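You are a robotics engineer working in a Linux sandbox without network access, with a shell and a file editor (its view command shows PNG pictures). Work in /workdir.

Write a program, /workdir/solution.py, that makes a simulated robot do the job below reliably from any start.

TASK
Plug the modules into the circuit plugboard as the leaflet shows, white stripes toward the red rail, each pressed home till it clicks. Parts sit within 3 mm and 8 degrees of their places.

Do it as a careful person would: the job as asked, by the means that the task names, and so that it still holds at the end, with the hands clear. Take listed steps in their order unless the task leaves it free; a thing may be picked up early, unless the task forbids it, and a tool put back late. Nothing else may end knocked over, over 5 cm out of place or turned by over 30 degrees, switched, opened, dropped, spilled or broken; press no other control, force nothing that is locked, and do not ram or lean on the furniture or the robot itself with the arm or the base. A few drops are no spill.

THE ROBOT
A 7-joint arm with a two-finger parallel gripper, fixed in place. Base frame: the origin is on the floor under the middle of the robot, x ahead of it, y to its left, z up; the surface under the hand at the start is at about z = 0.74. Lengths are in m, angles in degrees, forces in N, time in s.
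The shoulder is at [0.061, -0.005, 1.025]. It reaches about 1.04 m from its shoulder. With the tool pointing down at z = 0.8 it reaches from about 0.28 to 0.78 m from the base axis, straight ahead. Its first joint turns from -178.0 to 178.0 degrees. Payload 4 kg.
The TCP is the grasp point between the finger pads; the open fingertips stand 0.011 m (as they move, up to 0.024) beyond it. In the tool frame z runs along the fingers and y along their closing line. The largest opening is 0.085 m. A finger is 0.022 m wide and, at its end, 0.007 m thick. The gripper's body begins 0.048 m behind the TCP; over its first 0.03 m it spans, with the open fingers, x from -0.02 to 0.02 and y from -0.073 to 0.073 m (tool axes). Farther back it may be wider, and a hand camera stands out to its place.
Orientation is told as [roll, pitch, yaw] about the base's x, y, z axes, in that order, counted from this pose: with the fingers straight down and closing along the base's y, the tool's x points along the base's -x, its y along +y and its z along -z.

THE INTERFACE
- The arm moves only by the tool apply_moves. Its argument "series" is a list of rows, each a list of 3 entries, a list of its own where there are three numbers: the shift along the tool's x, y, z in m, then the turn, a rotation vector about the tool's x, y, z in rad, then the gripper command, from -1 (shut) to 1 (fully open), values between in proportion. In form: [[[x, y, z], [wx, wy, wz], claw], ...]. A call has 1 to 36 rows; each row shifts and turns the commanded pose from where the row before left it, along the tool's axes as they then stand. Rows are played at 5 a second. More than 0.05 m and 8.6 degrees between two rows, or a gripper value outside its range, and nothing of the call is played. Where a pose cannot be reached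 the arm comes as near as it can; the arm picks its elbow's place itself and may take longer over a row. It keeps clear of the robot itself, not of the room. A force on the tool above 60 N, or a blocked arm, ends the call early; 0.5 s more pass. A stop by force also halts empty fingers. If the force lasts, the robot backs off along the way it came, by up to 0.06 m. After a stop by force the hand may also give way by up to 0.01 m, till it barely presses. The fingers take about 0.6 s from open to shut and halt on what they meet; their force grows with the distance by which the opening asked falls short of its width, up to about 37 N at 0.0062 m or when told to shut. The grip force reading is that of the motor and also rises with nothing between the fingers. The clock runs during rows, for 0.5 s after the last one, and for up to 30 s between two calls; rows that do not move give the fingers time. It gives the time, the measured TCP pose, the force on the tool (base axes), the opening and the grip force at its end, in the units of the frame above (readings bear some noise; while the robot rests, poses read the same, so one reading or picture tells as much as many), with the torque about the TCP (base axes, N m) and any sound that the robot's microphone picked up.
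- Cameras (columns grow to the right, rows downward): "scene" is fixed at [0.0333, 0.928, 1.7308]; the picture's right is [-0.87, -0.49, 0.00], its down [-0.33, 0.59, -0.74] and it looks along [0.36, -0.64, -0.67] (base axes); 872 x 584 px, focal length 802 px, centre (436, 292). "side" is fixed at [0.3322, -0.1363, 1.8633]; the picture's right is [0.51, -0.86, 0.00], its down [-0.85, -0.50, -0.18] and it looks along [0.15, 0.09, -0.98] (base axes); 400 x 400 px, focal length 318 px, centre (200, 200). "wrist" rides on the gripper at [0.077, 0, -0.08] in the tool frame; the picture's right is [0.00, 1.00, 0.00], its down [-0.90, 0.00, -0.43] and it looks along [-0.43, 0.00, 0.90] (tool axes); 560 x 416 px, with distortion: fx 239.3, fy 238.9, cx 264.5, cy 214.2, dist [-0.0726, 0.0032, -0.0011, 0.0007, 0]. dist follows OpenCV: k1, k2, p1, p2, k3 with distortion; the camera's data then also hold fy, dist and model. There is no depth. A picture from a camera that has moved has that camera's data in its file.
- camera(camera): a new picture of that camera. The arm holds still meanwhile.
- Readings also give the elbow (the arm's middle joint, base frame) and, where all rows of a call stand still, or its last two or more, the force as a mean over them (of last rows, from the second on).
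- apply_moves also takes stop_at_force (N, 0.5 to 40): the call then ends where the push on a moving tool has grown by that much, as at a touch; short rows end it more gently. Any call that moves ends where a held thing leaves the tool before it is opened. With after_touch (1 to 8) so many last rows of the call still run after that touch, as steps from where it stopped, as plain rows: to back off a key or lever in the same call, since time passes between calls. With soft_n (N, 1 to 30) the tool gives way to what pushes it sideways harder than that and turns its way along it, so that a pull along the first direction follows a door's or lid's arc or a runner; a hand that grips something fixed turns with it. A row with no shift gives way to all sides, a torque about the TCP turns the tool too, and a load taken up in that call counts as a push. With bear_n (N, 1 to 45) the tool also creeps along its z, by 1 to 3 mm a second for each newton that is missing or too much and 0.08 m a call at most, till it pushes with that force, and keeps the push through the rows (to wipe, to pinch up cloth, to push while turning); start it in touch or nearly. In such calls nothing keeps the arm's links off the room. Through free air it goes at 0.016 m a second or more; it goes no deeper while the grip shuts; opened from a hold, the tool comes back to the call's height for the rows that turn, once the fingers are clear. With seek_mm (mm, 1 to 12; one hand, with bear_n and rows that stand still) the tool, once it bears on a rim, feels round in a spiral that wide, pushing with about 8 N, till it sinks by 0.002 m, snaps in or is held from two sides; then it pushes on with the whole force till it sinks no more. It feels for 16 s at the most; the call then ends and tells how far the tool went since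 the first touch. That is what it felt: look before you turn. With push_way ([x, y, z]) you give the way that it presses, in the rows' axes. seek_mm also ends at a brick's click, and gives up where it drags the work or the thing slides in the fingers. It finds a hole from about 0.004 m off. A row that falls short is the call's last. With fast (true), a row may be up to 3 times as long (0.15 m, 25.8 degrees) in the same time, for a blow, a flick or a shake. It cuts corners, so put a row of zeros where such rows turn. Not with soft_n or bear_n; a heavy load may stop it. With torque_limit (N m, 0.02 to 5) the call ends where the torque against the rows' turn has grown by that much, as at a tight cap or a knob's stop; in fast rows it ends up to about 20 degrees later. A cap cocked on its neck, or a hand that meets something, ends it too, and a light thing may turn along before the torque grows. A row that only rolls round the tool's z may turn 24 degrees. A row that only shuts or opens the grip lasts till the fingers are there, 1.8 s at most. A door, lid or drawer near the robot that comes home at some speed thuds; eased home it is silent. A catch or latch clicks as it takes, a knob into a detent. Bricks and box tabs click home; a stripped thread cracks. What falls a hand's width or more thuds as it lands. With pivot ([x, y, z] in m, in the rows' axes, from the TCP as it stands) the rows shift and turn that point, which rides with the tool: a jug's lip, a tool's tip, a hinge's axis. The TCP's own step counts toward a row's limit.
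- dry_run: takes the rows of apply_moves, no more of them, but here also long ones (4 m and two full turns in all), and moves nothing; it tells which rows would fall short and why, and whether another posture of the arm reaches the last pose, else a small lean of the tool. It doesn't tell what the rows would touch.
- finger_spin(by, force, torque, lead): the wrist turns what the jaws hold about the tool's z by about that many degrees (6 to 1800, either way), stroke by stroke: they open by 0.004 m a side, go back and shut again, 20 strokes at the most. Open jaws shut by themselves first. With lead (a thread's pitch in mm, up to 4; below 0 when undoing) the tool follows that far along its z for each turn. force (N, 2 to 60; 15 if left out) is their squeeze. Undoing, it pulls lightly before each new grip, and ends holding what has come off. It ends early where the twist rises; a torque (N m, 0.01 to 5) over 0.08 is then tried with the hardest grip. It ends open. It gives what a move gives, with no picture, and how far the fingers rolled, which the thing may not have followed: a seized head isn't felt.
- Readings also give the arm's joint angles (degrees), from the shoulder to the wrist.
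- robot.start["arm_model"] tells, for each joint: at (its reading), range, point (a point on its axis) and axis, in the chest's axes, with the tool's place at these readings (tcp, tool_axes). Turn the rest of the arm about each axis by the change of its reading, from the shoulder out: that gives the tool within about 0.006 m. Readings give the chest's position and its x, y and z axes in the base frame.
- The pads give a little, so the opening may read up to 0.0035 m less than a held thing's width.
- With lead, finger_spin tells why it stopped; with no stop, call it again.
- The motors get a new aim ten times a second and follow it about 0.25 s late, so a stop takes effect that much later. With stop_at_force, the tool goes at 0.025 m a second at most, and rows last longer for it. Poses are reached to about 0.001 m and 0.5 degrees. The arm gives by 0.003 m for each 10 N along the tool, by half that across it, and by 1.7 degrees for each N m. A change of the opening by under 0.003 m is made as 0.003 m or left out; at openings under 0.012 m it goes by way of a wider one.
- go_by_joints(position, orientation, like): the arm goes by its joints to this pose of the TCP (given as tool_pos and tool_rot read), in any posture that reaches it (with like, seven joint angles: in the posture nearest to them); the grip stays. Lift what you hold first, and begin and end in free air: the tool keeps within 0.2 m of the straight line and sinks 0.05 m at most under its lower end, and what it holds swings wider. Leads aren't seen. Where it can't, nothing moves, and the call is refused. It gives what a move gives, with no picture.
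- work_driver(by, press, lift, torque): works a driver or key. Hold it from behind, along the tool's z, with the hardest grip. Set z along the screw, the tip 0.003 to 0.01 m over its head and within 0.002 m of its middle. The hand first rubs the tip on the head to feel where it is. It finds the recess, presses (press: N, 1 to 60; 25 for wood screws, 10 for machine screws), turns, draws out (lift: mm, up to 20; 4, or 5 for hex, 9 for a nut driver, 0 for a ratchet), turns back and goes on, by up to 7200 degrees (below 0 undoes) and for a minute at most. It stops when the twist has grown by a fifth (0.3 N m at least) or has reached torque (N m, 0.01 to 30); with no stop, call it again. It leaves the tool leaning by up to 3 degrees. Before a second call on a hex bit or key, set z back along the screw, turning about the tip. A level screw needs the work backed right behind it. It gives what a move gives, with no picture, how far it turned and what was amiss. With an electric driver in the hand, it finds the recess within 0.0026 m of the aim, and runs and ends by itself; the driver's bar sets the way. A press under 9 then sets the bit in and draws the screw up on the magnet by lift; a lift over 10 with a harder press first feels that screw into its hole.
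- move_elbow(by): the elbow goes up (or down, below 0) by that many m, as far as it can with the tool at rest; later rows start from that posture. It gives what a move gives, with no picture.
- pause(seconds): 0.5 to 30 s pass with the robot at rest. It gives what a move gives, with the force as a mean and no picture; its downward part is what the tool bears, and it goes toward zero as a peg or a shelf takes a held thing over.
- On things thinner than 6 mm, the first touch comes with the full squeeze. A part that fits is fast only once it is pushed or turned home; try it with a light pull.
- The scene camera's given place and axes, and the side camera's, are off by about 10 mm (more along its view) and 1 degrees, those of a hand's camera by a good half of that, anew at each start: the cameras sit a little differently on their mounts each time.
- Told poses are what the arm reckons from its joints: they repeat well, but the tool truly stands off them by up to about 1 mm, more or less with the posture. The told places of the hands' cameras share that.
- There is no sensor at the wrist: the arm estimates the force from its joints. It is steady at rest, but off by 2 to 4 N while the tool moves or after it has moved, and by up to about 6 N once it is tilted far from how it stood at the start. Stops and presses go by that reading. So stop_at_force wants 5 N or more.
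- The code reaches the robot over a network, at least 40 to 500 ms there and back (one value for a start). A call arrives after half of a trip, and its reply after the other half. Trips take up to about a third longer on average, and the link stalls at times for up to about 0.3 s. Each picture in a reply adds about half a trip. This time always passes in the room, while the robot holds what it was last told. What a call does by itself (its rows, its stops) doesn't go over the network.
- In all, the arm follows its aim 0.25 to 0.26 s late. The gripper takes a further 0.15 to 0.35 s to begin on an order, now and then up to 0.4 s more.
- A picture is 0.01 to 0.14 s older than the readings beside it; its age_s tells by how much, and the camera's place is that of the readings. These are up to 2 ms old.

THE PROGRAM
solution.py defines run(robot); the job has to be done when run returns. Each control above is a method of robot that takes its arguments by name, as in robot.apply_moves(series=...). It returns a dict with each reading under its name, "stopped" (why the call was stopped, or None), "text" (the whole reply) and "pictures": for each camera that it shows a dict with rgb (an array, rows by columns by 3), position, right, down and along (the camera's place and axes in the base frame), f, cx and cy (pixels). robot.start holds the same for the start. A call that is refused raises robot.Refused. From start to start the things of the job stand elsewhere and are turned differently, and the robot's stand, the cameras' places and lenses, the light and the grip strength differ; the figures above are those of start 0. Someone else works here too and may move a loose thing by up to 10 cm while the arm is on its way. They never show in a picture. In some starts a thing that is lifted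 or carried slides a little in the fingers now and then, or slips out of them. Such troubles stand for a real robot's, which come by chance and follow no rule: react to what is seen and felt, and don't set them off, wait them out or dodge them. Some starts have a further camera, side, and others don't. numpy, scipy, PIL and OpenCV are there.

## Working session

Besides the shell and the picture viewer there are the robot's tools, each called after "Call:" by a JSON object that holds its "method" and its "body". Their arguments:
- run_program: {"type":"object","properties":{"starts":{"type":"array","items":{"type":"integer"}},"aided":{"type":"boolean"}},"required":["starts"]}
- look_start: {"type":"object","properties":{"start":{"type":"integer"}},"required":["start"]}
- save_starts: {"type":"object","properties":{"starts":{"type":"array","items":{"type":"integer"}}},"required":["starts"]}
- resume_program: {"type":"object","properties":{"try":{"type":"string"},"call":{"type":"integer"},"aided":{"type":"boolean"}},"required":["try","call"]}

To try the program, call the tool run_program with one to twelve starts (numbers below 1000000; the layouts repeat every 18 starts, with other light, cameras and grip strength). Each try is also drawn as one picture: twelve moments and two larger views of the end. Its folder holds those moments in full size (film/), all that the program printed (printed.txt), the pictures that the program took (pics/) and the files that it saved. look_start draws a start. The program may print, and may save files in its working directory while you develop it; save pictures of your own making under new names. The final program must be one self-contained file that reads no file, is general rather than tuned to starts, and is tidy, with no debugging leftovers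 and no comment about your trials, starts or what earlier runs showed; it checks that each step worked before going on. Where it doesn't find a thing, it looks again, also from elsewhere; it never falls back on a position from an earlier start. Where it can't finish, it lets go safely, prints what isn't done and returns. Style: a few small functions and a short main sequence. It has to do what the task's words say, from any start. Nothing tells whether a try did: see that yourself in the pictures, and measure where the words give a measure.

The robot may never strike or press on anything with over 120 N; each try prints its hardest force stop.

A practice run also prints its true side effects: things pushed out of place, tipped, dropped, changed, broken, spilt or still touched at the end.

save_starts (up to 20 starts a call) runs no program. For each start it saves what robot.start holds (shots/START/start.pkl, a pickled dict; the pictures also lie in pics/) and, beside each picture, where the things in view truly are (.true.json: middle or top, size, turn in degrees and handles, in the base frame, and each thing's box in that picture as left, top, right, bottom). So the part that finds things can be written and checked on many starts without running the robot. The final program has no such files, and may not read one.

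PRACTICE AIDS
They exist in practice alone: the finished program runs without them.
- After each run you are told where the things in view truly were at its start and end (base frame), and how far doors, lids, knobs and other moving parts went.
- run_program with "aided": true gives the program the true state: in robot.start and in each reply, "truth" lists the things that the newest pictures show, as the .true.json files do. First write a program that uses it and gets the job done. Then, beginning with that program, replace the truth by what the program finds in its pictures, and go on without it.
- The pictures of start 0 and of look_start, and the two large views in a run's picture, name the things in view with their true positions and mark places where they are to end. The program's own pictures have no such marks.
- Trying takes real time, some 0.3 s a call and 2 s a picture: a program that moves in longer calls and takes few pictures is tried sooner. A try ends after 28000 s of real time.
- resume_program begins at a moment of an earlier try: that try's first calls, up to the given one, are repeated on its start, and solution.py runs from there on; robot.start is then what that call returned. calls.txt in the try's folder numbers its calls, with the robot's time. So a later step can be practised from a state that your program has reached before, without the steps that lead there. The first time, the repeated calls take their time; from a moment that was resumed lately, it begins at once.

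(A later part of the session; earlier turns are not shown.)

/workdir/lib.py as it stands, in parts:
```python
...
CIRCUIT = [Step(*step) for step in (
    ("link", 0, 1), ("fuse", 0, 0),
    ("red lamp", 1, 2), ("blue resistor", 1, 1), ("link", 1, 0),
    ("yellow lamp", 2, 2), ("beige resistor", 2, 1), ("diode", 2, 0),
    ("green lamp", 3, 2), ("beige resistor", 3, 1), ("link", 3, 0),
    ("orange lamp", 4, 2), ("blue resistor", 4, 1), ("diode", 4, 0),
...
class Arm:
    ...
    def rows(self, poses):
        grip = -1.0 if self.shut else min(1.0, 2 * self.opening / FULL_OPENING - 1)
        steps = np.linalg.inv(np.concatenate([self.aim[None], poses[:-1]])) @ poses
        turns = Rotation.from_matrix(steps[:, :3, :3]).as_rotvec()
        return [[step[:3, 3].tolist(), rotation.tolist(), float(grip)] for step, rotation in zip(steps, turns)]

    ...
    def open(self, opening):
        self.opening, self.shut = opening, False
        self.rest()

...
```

Call:
{"method": "run_program", "body": {"starts": [540000,540001,540003,540006,540007,540008,540009,540010,540011,540015,540016,540017]}}

```text
start 540000: the program ran to its end; ended at 883 s after 597 calls; force stops 0; side effects: none; picture: runs/033_start540000/film.png
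truly, at the start (base frame, m): circuit plugboard middle [0.622, -0.017, 0.755], turned -88.0 degrees; fuse module middle [0.595, 0.225, 0.766], turned -90.0 degrees; link module middle [0.595, -0.35, 0.765], turned -90.0 degrees; link module middle [0.568, -0.205, 0.759], turned 172.0 degrees; blue resistor module middle [0.476, 0.393, 0.764], turned 174.0 degrees; red lamp module middle [0.778, 0.239, 0.755], turned 0.0 degrees; diode module middle [0.525, 0.355, 0.766], turned -90.0 degrees; beige resistor module middle [0.514, -0.212, 0.752], turned 85.0 degrees; yellow lamp module middle [0.525, 0.225, 0.769], turned -90.0 degrees; link module middle [0.605, -0.471, 0.756], turned -96.0 degrees; beige resistor module middle [0.668, 0.406, 0.764], turned 112.0 degrees; green lamp module middle [0.595, -0.415, 0.769], turned 90.0 degrees; diode module middle [0.525, -0.415, 0.766], turned -90.0 degrees; blue resistor module middle [0.525, -0.35, 0.766], turned -90.0 degrees; orange lamp module middle [0.631, 0.483, 0.751], turned 48.0 degrees; right module tray middle [0.615, -0.35, 0.75], turned -90.0 degrees
truly, at the end (base frame, m): circuit plugboard middle [0.621, -0.017, 0.755], turned -88.0 degrees; fuse module middle [0.676, 0.101, 0.775], turned -88.0 degrees; link module middle [0.618, 0.099, 0.774], turned 92.0 degrees; link module middle [0.678, 0.043, 0.775], turned -88.0 degrees; blue resistor module middle [0.625, -0.132, 0.775], turned -88.0 degrees; red lamp module middle [0.561, 0.04, 0.778], turned -88.0 degrees; diode module middle [0.679, -0.015, 0.775], turned -88.0 degrees; beige resistor module middle [0.621, -0.016, 0.775], turned -88.0 degrees; yellow lamp module middle [0.563, -0.018, 0.778], turned -88.0 degrees; link module middle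 [0.681, -0.073, 0.774], turned -88.0 degrees; beige resistor module middle [0.623, -0.074, 0.775], turned -88.0 degrees; green lamp module middle [0.565, -0.076, 0.778], turned -88.0 degrees; diode module middle [0.683, -0.131, 0.775], turned -88.0 degrees; blue resistor module middle [0.62, 0.041, 0.775], turned 92.0 degrees; orange lamp module middle [0.567, -0.134, 0.778], turned -88.0 degrees; left module tray middle [0.615, 0.29, 0.75], turned -90.0 degrees
Step 7: the move ended early: stopped in row 8: the held thing left the tool.
All modules are plugged in and sit home.

start 540001: the program ran to its end; ended at 1202 s after 703 calls; force stops 1, the hardest at 60 N; side effects: none; picture: runs/033_start540001/film.png
truly, at the start (base frame, m): circuit plugboard middle [0.615, -0.04, 0.755], turned -91.0 degrees; fuse module middle [0.785, 0.188, 0.758], turned -1.0 degrees; link module middle [0.776, -0.306, 0.76], turned -180.0 degrees; link module middle [0.665, -0.285, 0.765], turned -90.0 degrees; blue resistor module middle [0.497, 0.4, 0.765], turned -10.0 degrees; red lamp module middle [0.665, 0.225, 0.769], turned -90.0 degrees; diode module middle [0.525, 0.355, 0.766], turned -90.0 degrees; beige resistor module middle [0.376, -0.216, 0.751], turned -176.0 degrees; yellow lamp module middle [0.525, 0.225, 0.769], turned -90.0 degrees; link module middle [0.595, -0.285, 0.765], turned -90.0 degrees; beige resistor module middle [0.668, 0.413, 0.762], turned -90.0 degrees; green lamp module middle [0.577, -0.49, 0.752], turned -88.0 degrees; diode module middle [0.525, -0.415, 0.766], turned -90.0 degrees; blue resistor module middle [0.525, -0.35, 0.766], turned -90.0 degrees; orange lamp module middle [0.595, 0.29, 0.769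], turned -90.0 degrees; left module tray middle [0.615, 0.29, 0.75], turned -90.0 degrees
truly, at the end (base frame, m): circuit plugboard middle [0.613, -0.041, 0.755], turned -92.0 degrees; fuse module middle [0.675, 0.073, 0.775], turned 88.0 degrees; link module middle [0.67, -0.101, 0.774], turned 88.0 degrees; link module middle [0.617, 0.075, 0.775], turned 88.0 degrees; blue resistor module middle [0.61, -0.157, 0.775], turned -92.0 degrees; red lamp module middle [0.557, 0.018, 0.778], turned -92.0 degrees; diode module middle [0.671, -0.043, 0.775], turned -92.0 degrees; beige resistor module middle [0.612, -0.099, 0.775], turned -92.0 degrees; yellow lamp module middle [0.555, -0.04, 0.778], turned -92.0 degrees; link module middle [0.673, 0.015, 0.774], turned -92.0 degrees; beige resistor module middle [0.613, -0.041, 0.775], turned -92.0 degrees; green lamp module middle [0.554, -0.098, 0.778], turned -92.0 degrees; diode module middle [0.668, -0.159, 0.775], turned -92.0 degrees; blue resistor module middle [0.615, 0.017, 0.775], turned 88.0 degrees; orange lamp module middle [0.552, -0.156, 0.778], turned -92.0 degrees; left module tray middle [0.615, 0.29, 0.75], turned -90.0 degrees
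Step 1: the move ended early: stopped in row 13: the held thing left the tool.
All modules are plugged in and sit home.

start 540003: the program ran to its end; ended at 1044 s after 588 calls; force stops 1, the hardest at 60 N; side effects: none; picture: runs/033_start540003/film.png
truly, at the start (base frame, m): circuit plugboard middle [0.678, 0.011, 0.755], turned -95.0 degrees; fuse module middle [0.652, 0.26, 0.766], turned -91.0 degrees; link module middle [0.645, -0.3, 0.765], turned -90.0 degrees; link module middle [0.715, -0.235, 0.765], turned -90.0 degrees; blue resistor module middle [0.582, 0.325, 0.766], turned -91.0 degrees; red lamp module middle [0.722, 0.259, 0.769], turned -91.0 degrees; diode module middle [0.551, 0.448, 0.762], turned 89.0 degrees; beige resistor module middle [0.457, -0.17, 0.751], turned 65.0 degrees; yellow lamp module middle [0.582, 0.26, 0.769], turned -91.0 degrees; link module middle [0.843, -0.254, 0.758], turned 180.0 degrees; beige resistor module middle [0.698, 0.491, 0.758], turned -111.0 degrees; green lamp module middle [0.658, -0.419, 0.761], turned 90.0 degrees; diode module middle [0.575, -0.365, 0.766], turned -90.0 degrees; blue resistor module middle [0.575, -0.3, 0.766], turned -90.0 degrees; orange lamp module middle [0.652, 0.325, 0.769], turned -91.0 degrees
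truly, at the end (base frame, m): circuit plugboard middle [0.678, 0.011, 0.755], turned -95.0 degrees; fuse module middle [0.746, 0.122, 0.775], turned -95.0 degrees; link module middle [0.741, 0.064, 0.774], turned -95.0 degrees; link module middle [0.688, 0.127, 0.774], turned -95.0 degrees; blue resistor module middle [0.669, -0.104, 0.775], turned 85.0 degrees; red lamp module middle [0.625, 0.074, 0.778], turned -95.0 degrees; diode module middle [0.727, -0.109, 0.775], turned -95.0 degrees; beige resistor module middle [0.679, 0.011, 0.775], turned -95.0 degrees; yellow lamp module middle [0.621, 0.016, 0.778], turned -95.0 degrees; link module middle [0.732, -0.051, 0.774], turned -95.0 degrees; beige resistor module middle [0.674, -0.046, 0.775], turned -95.0 degrees; green lamp module middle [0.616, -0.042, 0.778], turned -95.0 degrees; diode module middle [0.736, 0.007, 0.775], turned -95.0 degrees; blue resistor module middle [0.683, 0.069, 0.775], turned -95.0 degrees; orange lamp module middle [0.612, -0.1, 0.778], turned -95.0 degrees; left module tray middle [0.672, 0.324, 0.75], turned -91.0 degrees
All modules are plugged in and sit home.

start 540006: the program ran to its end; ended at 1025 s after 606 calls; force stops 0; side effects: none; picture: runs/033_start540006/film.png
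truly, at the start (base frame, m): circuit plugboard middle [0.626, 0.011, 0.755], turned -91.0 degrees; fuse module middle [0.595, 0.275, 0.766], turned -90.0 degrees; link module middle [0.595, -0.3, 0.765], turned -90.0 degrees; link module middle [0.778, -0.225, 0.759], turned -180.0 degrees; blue resistor module middle [0.519, 0.458, 0.756], turned -157.0 degrees; red lamp module middle [0.582, 0.194, 0.752], turned -91.0 degrees; diode module middle [0.403, 0.447, 0.751], turned -156.0 degrees; beige resistor module middle [0.475, -0.133, 0.758], turned 111.0 degrees; yellow lamp module middle [0.525, 0.275, 0.769], turned -90.0 degrees; link module middle [0.595, -0.235, 0.765], turned -90.0 degrees; beige resistor module middle [0.599, 0.463, 0.762], turned -89.0 degrees; green lamp module middle [0.629, -0.411, 0.768], turned 170.0 degrees; diode module middle [0.525, -0.365, 0.766], turned -90.0 degrees; blue resistor module middle [0.525, -0.3, 0.766], turned -90.0 degrees; orange lamp module middle [0.595, 0.34, 0.769], turned -90.0 degrees; right module tray middle [0.615, -0.3, 0.75], turned -90.0 degrees
truly, at the end (base frame, m): circuit plugboard middle [0.626, 0.011, 0.755], turned -91.0 degrees; fuse module middle [0.687, 0.126, 0.775], turned -91.0 degrees; link module middle [0.629, 0.127, 0.774], turned 89.0 degrees; link module middle [0.683, -0.048, 0.774], turned 89.0 degrees; blue resistor module middle [0.623, -0.105, 0.775], turned -91.0 degrees; red lamp module middle [0.57, 0.071, 0.778], turned -91.0 degrees; diode module middle [0.681, -0.106, 0.775], turned -91.0 degrees; beige resistor module middle [0.625, -0.047, 0.775], turned -91.0 degrees; yellow lamp module middle [0.568, 0.013, 0.778], turned -91.0 degrees; link module middle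 [0.686, 0.068, 0.774], turned -91.0 degrees; beige resistor module middle [0.626, 0.011, 0.775], turned -91.0 degrees; green lamp module middle [0.567, -0.045, 0.778], turned -91.0 degrees; diode module middle [0.684, 0.01, 0.775], turned -91.0 degrees; blue resistor module middle [0.628, 0.069, 0.775], turned 89.0 degrees; orange lamp module middle [0.565, -0.103, 0.778], turned -91.0 degrees; left module tray middle [0.615, 0.34, 0.75], turned -90.0 degrees
All modules are plugged in and sit home.

start 540007: the program ran to its end; ended at 1120 s after 700 calls; force stops 0; side effects: none; picture: runs/033_start540007/film.png
truly, at the start (base frame, m): circuit plugboard middle [0.601, 0.068, 0.755], turned -91.0 degrees; fuse module middle [0.595, 0.325, 0.766], turned -90.0 degrees; link module middle [0.765, -0.185, 0.762], turned -180.0 degrees; link module middle [0.665, -0.185, 0.765], turned -90.0 degrees; blue resistor module middle [0.525, 0.39, 0.766], turned -90.0 degrees; red lamp module middle [0.785, 0.304, 0.757], turned -15.0 degrees; diode module middle [0.471, 0.499, 0.764], turned 160.0 degrees; beige resistor module middle [0.525, -0.185, 0.766], turned 90.0 degrees; yellow lamp module middle [0.525, 0.325, 0.769], turned -90.0 degrees; link module middle [0.552, -0.135, 0.76], turned 90.0 degrees; beige resistor module middle [0.624, 0.502, 0.757], turned 88.0 degrees; green lamp module middle [0.587, -0.417, 0.76], turned -38.0 degrees; diode module middle [0.525, -0.315, 0.766], turned -90.0 degrees; blue resistor module middle [0.525, -0.25, 0.766], turned -90.0 degrees; orange lamp module middle [0.595, 0.39, 0.769], turned -90.0 degrees; right module tray middle [0.615, -0.25, 0.75], turned -90.0 degrees
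truly, at the end (base frame, m): circuit plugboard middle [0.599, 0.068, 0.755], turned -92.0 degrees; fuse module middle [0.661, 0.182, 0.775], turned -92.0 degrees; link module middle [0.656, 0.008, 0.774], turned 88.0 degrees; link module middle [0.603, 0.184, 0.774], turned -92.0 degrees; blue resistor module middle [0.601, 0.126, 0.775], turned 88.0 degrees; red lamp module middle [0.544, 0.128, 0.779], turned -92.0 degrees; diode module middle [0.658, 0.066, 0.775], turned -92.0 degrees; beige resistor module middle [0.6, 0.068, 0.775], turned 88.0 degrees; yellow lamp module middle [0.542, 0.07, 0.778], turned -92.0 degrees; link module middle [0.66, 0.124, 0.775], turned 88.0 degrees; beige resistor module middle [0.598, 0.01, 0.775], turned 88.0 degrees; green lamp module middle [0.54, 0.012, 0.778], turned -92.0 degrees; diode module middle [0.654, -0.05, 0.775], turned -92.0 degrees; blue resistor module middle [0.596, -0.048, 0.775], turned -92.0 degrees; orange lamp module middle [0.538, -0.046, 0.778], turned -92.0 degrees; left module tray middle [0.615, 0.39, 0.75], turned -90.0 degrees
All modules are plugged in and sit home.

start 540008: the program ran to its end; ended at 957 s after 626 calls; force stops 0; side effects: none; picture: runs/033_start540008/film.png
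truly, at the start (base frame, m): circuit plugboard middle [0.647, 0.023, 0.755], turned -87.0 degrees; fuse module middle [0.604, 0.274, 0.766], turned -89.0 degrees; link module middle [0.614, -0.412, 0.757], turned 91.0 degrees; link module middle [0.598, -0.185, 0.76], turned -90.0 degrees; blue resistor module middle [0.533, 0.339, 0.766], turned -89.0 degrees; red lamp module middle [0.674, 0.275, 0.769], turned -89.0 degrees; diode module middle [0.532, 0.404, 0.766], turned -89.0 degrees; beige resistor module middle [0.481, -0.462, 0.759], turned 168.0 degrees; yellow lamp module middle [0.534, 0.274, 0.769], turned -89.0 degrees; link module middle [0.595, -0.235, 0.765], turned -90.0 degrees; beige resistor module middle [0.595, 0.475, 0.76], turned 91.0 degrees; green lamp module middle [0.782, -0.226, 0.756], turned 0.0 degrees; diode module middle [0.525, -0.365, 0.766], turned -90.0 degrees; blue resistor module middle [0.413, -0.371, 0.751], turned -177.0 degrees; orange lamp module middle [0.603, 0.339, 0.769], turned -89.0 degrees; right module tray middle [0.615, -0.3, 0.75], turned -90.0 degrees
truly, at the end (base frame, m): circuit plugboard middle [0.645, 0.023, 0.755], turned -88.0 degrees; fuse module middle [0.699, 0.141, 0.775], turned -88.0 degrees; link module middle [0.706, -0.033, 0.774], turned 92.0 degrees; link module middle [0.702, 0.083, 0.775], turned -88.0 degrees; blue resistor module middle [0.644, 0.081, 0.775], turned -88.0 degrees; red lamp module middle [0.585, 0.078, 0.778], turned -88.0 degrees; diode module middle [0.708, -0.091, 0.775], turned -88.0 degrees; beige resistor module middle [0.646, 0.023, 0.775], turned 92.0 degrees; yellow lamp module middle [0.588, 0.021, 0.778], turned -88.0 degrees; link module middle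 [0.642, 0.139, 0.774], turned -88.0 degrees; beige resistor module middle [0.648, -0.035, 0.775], turned -88.0 degrees; green lamp module middle [0.59, -0.037, 0.778], turned -88.0 degrees; diode module middle [0.704, 0.025, 0.775], turned -88.0 degrees; blue resistor module middle [0.65, -0.093, 0.775], turned -88.0 degrees; orange lamp module middle [0.592, -0.095, 0.778], turned -88.0 degrees; left module tray middle [0.623, 0.34, 0.75], turned -89.0 degrees
All modules are plugged in and sit home.

start 540009: the program ran to its end; ended at 1242 s after 698 calls; force stops 2, the hardest at 60 N; side effects: none; picture: runs/033_start540009/film.png
truly, at the start (base frame, m): circuit plugboard middle [0.611, -0.035, 0.755], turned -93.0 degrees; fuse module middle [0.762, 0.215, 0.764], turned 169.0 degrees; link module middle [0.582, -0.495, 0.752], turned 110.0 degrees; link module middle [0.665, -0.285, 0.765], turned -90.0 degrees; blue resistor module middle [0.402, 0.398, 0.751], turned -12.0 degrees; red lamp module middle [0.67, 0.221, 0.769], turned -91.0 degrees; diode module middle [0.517, 0.412, 0.762], turned -85.0 degrees; beige resistor module middle [0.419, -0.221, 0.751], turned 87.0 degrees; yellow lamp module middle [0.53, 0.223, 0.769], turned -91.0 degrees; link module middle [0.778, -0.303, 0.759], turned 0.0 degrees; beige resistor module middle [0.72, 0.485, 0.758], turned -19.0 degrees; green lamp module middle [0.595, -0.415, 0.769], turned 90.0 degrees; diode module middle [0.525, -0.415, 0.766], turned -90.0 degrees; blue resistor module middle [0.525, -0.35, 0.766], turned -90.0 degrees; orange lamp module middle [0.571, 0.172, 0.759], turned -91.0 degrees; right module tray middle [0.615, -0.35, 0.75], turned -90.0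 degrees
truly, at the end (base frame, m): circuit plugboard middle [0.608, -0.032, 0.755], turned -94.0 degrees; fuse module middle [0.675, 0.079, 0.775], turned 86.0 degrees; link module middle [0.671, 0.021, 0.774], turned 86.0 degrees; link module middle [0.617, 0.083, 0.774], turned -94.0 degrees; blue resistor module middle [0.599, -0.148, 0.775], turned -94.0 degrees; red lamp module middle [0.555, 0.03, 0.778], turned -94.0 degrees; diode module middle [0.657, -0.152, 0.775], turned -95.0 degrees; beige resistor module middle [0.608, -0.032, 0.775], turned -94.0 degrees; yellow lamp module middle [0.55, -0.028, 0.778], turned -94.0 degrees; link module middle [0.661, -0.095, 0.774], turned -94.0 degrees; beige resistor module middle [0.604, -0.09, 0.775], turned 86.0 degrees; green lamp module middle [0.546, -0.086, 0.778], turned -94.0 degrees; diode module middle [0.666, -0.037, 0.775], turned -94.0 degrees; blue resistor module middle [0.613, 0.026, 0.775], turned -94.0 degrees; orange lamp module middle [0.541, -0.143, 0.778], turned -94.0 degrees; left module tray middle [0.621, 0.287, 0.75], turned -91.0 degrees
All modules are plugged in and sit home.

start 540010: the program ran to its end; ended at 1144 s after 778 calls; force stops 1, the hardest at 60 N; side effects: none; picture: runs/033_start540010/film.png
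truly, at the start (base frame, m): circuit plugboard middle [0.599, 0.077, 0.755], turned -89.0 degrees; fuse module middle [0.597, 0.508, 0.764], turned 73.0 degrees; link module middle [0.584, -0.136, 0.76], turned 90.0 degrees; link module middle [0.665, -0.185, 0.765], turned -90.0 degrees; blue resistor module middle [0.534, 0.393, 0.766], turned -90.0 degrees; red lamp module middle [0.543, 0.25, 0.756], turned -87.0 degrees; diode module middle [0.534, 0.458, 0.766], turned -90.0 degrees; beige resistor module middle [0.496, -0.108, 0.752], turned 71.0 degrees; yellow lamp module middle [0.534, 0.328, 0.769], turned -90.0 degrees; link module middle [0.566, -0.365, 0.76], turned 90.0 degrees; beige resistor module middle [0.666, 0.511, 0.76], turned -90.0 degrees; green lamp module middle [0.625, -0.368, 0.76], turned -90.0 degrees; diode module middle [0.525, -0.315, 0.766], turned -90.0 degrees; blue resistor module middle [0.525, -0.25, 0.766], turned -90.0 degrees; orange lamp module middle [0.604, 0.393, 0.769], turned -90.0 degrees; left module tray middle [0.624, 0.393, 0.75], turned -90.0 degrees
truly, at the end (base frame, m): circuit plugboard middle [0.599, 0.077, 0.755], turned -89.0 degrees; fuse module middle [0.656, 0.194, 0.775], turned 91.0 degrees; link module middle [0.658, 0.02, 0.774], turned 91.0 degrees; link module middle [0.598, 0.193, 0.774], turned -89.0 degrees; blue resistor module middle [0.599, 0.135, 0.775], turned -89.0 degrees; red lamp module middle [0.541, 0.134, 0.778], turned -89.0 degrees; diode module middle [0.657, 0.078, 0.775], turned -89.0 degrees; beige resistor module middle [0.6, 0.019, 0.775], turned -89.0 degrees; yellow lamp module middle [0.541, 0.076, 0.778], turned -89.0 degrees; link module middle [0.657,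 0.136, 0.774], turned -89.0 degrees; beige resistor module middle [0.599, 0.077, 0.775], turned -89.0 degrees; green lamp module middle [0.542, 0.018, 0.778], turned -89.0 degrees; diode module middle [0.659, -0.038, 0.775], turned -89.0 degrees; blue resistor module middle [0.601, -0.039, 0.775], turned -89.0 degrees; orange lamp module middle [0.543, -0.04, 0.778], turned -89.0 degrees; left module tray middle [0.624, 0.393, 0.75], turned -90.0 degrees
Step 5: the move ended early: stopped in row 17: the held thing left the tool.
Step 9: the move ended early: stopped in row 16: the held thing left the tool.
All modules are plugged in and sit home.

start 540011: the program ran to its end; ended at 953 s after 630 calls; force stops 0; side effects: none; picture: runs/033_start540011/film.png
truly, at the start (base frame, m): circuit plugboard middle [0.609, 0.105, 0.755], turned -179.0 degrees; fuse module middle [0.595, 0.325, 0.766], turned -90.0 degrees; link module middle [0.595, -0.25, 0.765], turned -90.0 degrees; link module middle [0.665, -0.185, 0.765], turned -90.0 degrees; blue resistor module middle [0.491, 0.499, 0.764], turned 106.0 degrees; red lamp module middle [0.755, 0.36, 0.768], turned 67.0 degrees; diode module middle [0.525, 0.455, 0.766], turned -90.0 degrees; beige resistor module middle [0.494, -0.126, 0.762], turned -91.0 degrees; yellow lamp module middle [0.525, 0.325, 0.769], turned -90.0 degrees; link module middle [0.612, -0.367, 0.76], turned -90.0 degrees; beige resistor module middle [0.645, 0.527, 0.76], turned 90.0 degrees; green lamp module middle [0.581, -0.095, 0.751], turned -63.0 degrees; diode module middle [0.525, -0.315, 0.766], turned -90.0 degrees; blue resistor module middle [0.525, -0.25, 0.766], turned -90.0 degrees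; orange lamp module middle [0.595, 0.39, 0.769], turned -90.0 degrees; right module tray middle [0.615, -0.25, 0.75], turned -90.0 degrees
truly, at the end (base frame, m): circuit plugboard middle [0.609, 0.105, 0.755], turned -179.0 degrees; fuse module middle [0.726, 0.049, 0.775], turned 1.0 degrees; link module middle [0.668, 0.049, 0.774], turned 1.0 degrees; link module middle [0.725, 0.108, 0.775], turned 1.0 degrees; blue resistor module middle [0.493, 0.103, 0.775], turned -179.0 degrees; red lamp module middle [0.666, 0.165, 0.778], turned -179.0 degrees; diode module middle [0.61, 0.047, 0.775], turned -179.0 degrees; beige resistor module middle [0.609, 0.105, 0.775], turned -179.0 degrees; yellow lamp module middle [0.608, 0.163, 0.778], turned -179.0 degrees; link module middle [0.552, 0.046, 0.775], turned -179.0 degrees; beige resistor module middle [0.551, 0.104, 0.775], turned -179.0 degrees; green lamp module middle [0.55, 0.162, 0.778], turned -179.0 degrees; diode module middle [0.494, 0.045, 0.775], turned -179.0 degrees; blue resistor module middle [0.667, 0.107, 0.775], turned 1.0 degrees; orange lamp module middle [0.492, 0.161, 0.778], turned -179.0 degrees; left module tray middle [0.615, 0.39, 0.75], turned -90.0 degrees
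truly, parts that move: sandwich press switch turns from -7 (shut) to 7 (open) degrees: -7 at the start, -7 to -7 on the way, -7 at the end
All modules are plugged in and sit home.

start 540015: the program ran to its end; ended at 1101 s after 617 calls; force stops 1, the hardest at 60 N; side effects: none; picture: runs/033_start540015/film.png
truly, at the start (base frame, m): circuit plugboard middle [0.66, 0.063, 0.755], turned -89.0 degrees; fuse module middle [0.595, 0.325, 0.766], turned -90.0 degrees; link module middle [0.595, -0.25, 0.765], turned -90.0 degrees; link module middle [0.665, -0.185, 0.765], turned -90.0 degrees; blue resistor module middle [0.525, 0.39, 0.766], turned -90.0 degrees; red lamp module middle [0.672, 0.5, 0.768], turned -164.0 degrees; diode module middle [0.385, 0.533, 0.758], turned 75.0 degrees; beige resistor module middle [0.45, -0.111, 0.751], turned 15.0 degrees; yellow lamp module middle [0.525, 0.325, 0.769], turned -90.0 degrees; link module middle [0.595, -0.185, 0.765], turned -90.0 degrees; beige resistor module middle [0.543, 0.567, 0.751], turned 147.0 degrees; green lamp module middle [0.571, -0.118, 0.762], turned -90.0 degrees; diode module middle [0.466, -0.345, 0.762], turned 179.0 degrees; blue resistor module middle [0.525, -0.25, 0.766], turned -90.0 degrees; orange lamp module middle [0.557, 0.253, 0.762], turned -104.0 degrees; left module tray middle [0.615, 0.39, 0.75], turned -90.0 degrees
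truly, at the end (base frame, m): circuit plugboard middle [0.652, 0.065, 0.755], turned -91.0 degrees; fuse module middle [0.712, 0.181, 0.775], turned -91.0 degrees; link module middle [0.654, 0.181, 0.774], turned -91.0 degrees; link module middle [0.712, 0.123, 0.774], turned -91.0 degrees; blue resistor module middle [0.651, -0.051, 0.775], turned 89.0 degrees; red lamp module middle [0.595, 0.124, 0.778], turned -91.0 degrees; diode module middle [0.709, -0.051, 0.775], turned -91.0 degrees; beige resistor module middle [0.652, 0.007, 0.775], turned -91.0 degrees; yellow lamp module middle [0.595, 0.066, 0.778], turned -91.0 degrees; link module middle [0.71, 0.007, 0.774], turned -91.0 degrees; beige resistor module middle [0.653, 0.065, 0.775], turned -91.0 degrees; green lamp module middle [0.594, 0.008, 0.778], turned -91.0 degrees; diode module middle [0.711, 0.065, 0.775], turned -91.0 degrees; blue resistor module middle [0.654, 0.123, 0.775], turned 89.0 degrees; orange lamp module middle [0.593, -0.05, 0.778], turned -91.0 degrees; left module tray middle [0.615, 0.39, 0.75], turned -90.0 degrees
All modules are plugged in and sit home.

start 540016: the program ran to its end; ended at 1076 s after 668 calls; force stops 0; side effects: none; picture: runs/033_start540016/film.png
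truly, at the start (base frame, m): circuit plugboard middle [0.615, -0.011, 0.755], turned -90.0 degrees; fuse module middle [0.781, 0.183, 0.758], turned 174.0 degrees; link module middle [0.634, -0.468, 0.761], turned -90.0 degrees; link module middle [0.665, -0.285, 0.765], turned -90.0 degrees; blue resistor module middle [0.525, 0.29, 0.766], turned -90.0 degrees; red lamp module middle [0.665, 0.225, 0.769], turned -90.0 degrees; diode module middle [0.379, 0.405, 0.758], turned 76.0 degrees; beige resistor module middle [0.525, -0.285, 0.766], turned 90.0 degrees; yellow lamp module middle [0.525, 0.225, 0.769], turned -90.0 degrees; link module middle [0.595, -0.285, 0.765], turned -90.0 degrees; beige resistor module middle [0.685, 0.45, 0.751], turned 159.0 degrees; green lamp module middle [0.566, -0.236, 0.767], turned 82.0 degrees; diode module middle [0.525, -0.415, 0.766], turned -90.0 degrees; blue resistor module middle [0.525, -0.35, 0.766], turned -90.0 degrees; orange lamp module middle [0.606, 0.405, 0.759], turned 90.0 degrees; right module tray middle [0.615, -0.35, 0.75], turned -90.0 degrees
truly, at the end (base frame, m): circuit plugboard middle [0.61, -0.011, 0.755], turned -91.0 degrees; fuse module middle [0.671, 0.103, 0.775], turned 89.0 degrees; link module middle [0.668, -0.071, 0.775], turned 89.0 degrees; link module middle [0.67, 0.045, 0.774], turned -91.0 degrees; blue resistor module middle [0.609, -0.127, 0.775], turned 89.0 degrees; red lamp module middle [0.554, 0.048, 0.778], turned -91.0 degrees; diode module middle [0.667, -0.129, 0.775], turned -91.0 degrees; beige resistor module middle [0.61, -0.011, 0.775], turned 89.0 degrees; yellow lamp module middle [0.553, -0.01, 0.778], turned -91.0 degrees; link module middle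 [0.613, 0.104, 0.774], turned 89.0 degrees; beige resistor module middle [0.61, -0.069, 0.775], turned -91.0 degrees; green lamp module middle [0.552, -0.068, 0.778], turned -91.0 degrees; diode module middle [0.669, -0.013, 0.775], turned -91.0 degrees; blue resistor module middle [0.612, 0.046, 0.775], turned 89.0 degrees; orange lamp module middle [0.551, -0.126, 0.778], turned -91.0 degrees; left module tray middle [0.615, 0.29, 0.75], turned -90.0 degrees
All modules are plugged in and sit home.

start 540017: the program ran to its end; ended at 1110 s after 640 calls; force stops 0; side effects: none; picture: runs/033_start540017/film.png
truly, at the start (base frame, m): circuit plugboard middle [0.691, 0.067, 0.755], turned -90.0 degrees; fuse module middle [0.682, 0.507, 0.76], turned 90.0 degrees; link module middle [0.805, -0.13, 0.762], turned -177.0 degrees; link module middle [0.715, -0.185, 0.765], turned -90.0 degrees; blue resistor module middle [0.575, 0.39, 0.766], turned -90.0 degrees; red lamp module middle [0.802, 0.28, 0.76], turned 180.0 degrees; diode module middle [0.474, 0.491, 0.751], turned 103.0 degrees; beige resistor module middle [0.524, -0.13, 0.762], turned 168.0 degrees; yellow lamp module middle [0.575, 0.325, 0.769], turned -90.0 degrees; link module middle [0.645, -0.185, 0.765], turned -90.0 degrees; beige resistor module middle [0.645, 0.564, 0.751], turned 59.0 degrees; green lamp module middle [0.636, -0.375, 0.762], turned -89.0 degrees; diode module middle [0.474, -0.327, 0.751], turned -174.0 degrees; blue resistor module middle [0.575, -0.25, 0.766], turned -90.0 degrees; orange lamp module middle [0.62, 0.275, 0.767], turned 110.0 degrees; left module tray middle [0.665, 0.39, 0.75], turned -90.0 degrees
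truly, at the end (base frame, m): circuit plugboard middle [0.691, 0.068, 0.755], turned -90.0 degrees; fuse module middle [0.749, 0.184, 0.775], turned 90.0 degrees; link module middle [0.749, 0.01, 0.774], turned -90.0 degrees; link module middle [0.749, 0.126, 0.774], turned -90.0 degrees; blue resistor module middle [0.691, -0.048, 0.775], turned 90.0 degrees; red lamp module middle [0.633, 0.126, 0.778], turned -90.0 degrees; diode module middle [0.749, 0.068, 0.775], turned -90.0 degrees; beige resistor module middle [0.691, 0.01, 0.775], turned 90.0 degrees; yellow lamp module middle [0.633, 0.068, 0.778], turned -90.0 degrees; link module middle [0.691, 0.184, 0.774], turned -90.0 degrees; beige resistor module middle [0.691, 0.068, 0.775], turned -90.0 degrees; green lamp module middle [0.633, 0.01, 0.778], turned -90.0 degrees; diode module middle [0.749, -0.048, 0.775], turned -90.0 degrees; blue resistor module middle [0.691, 0.126, 0.775], turned -90.0 degrees; orange lamp module middle [0.633, -0.048, 0.778], turned -90.0 degrees
All modules are plugged in and sit home.
```

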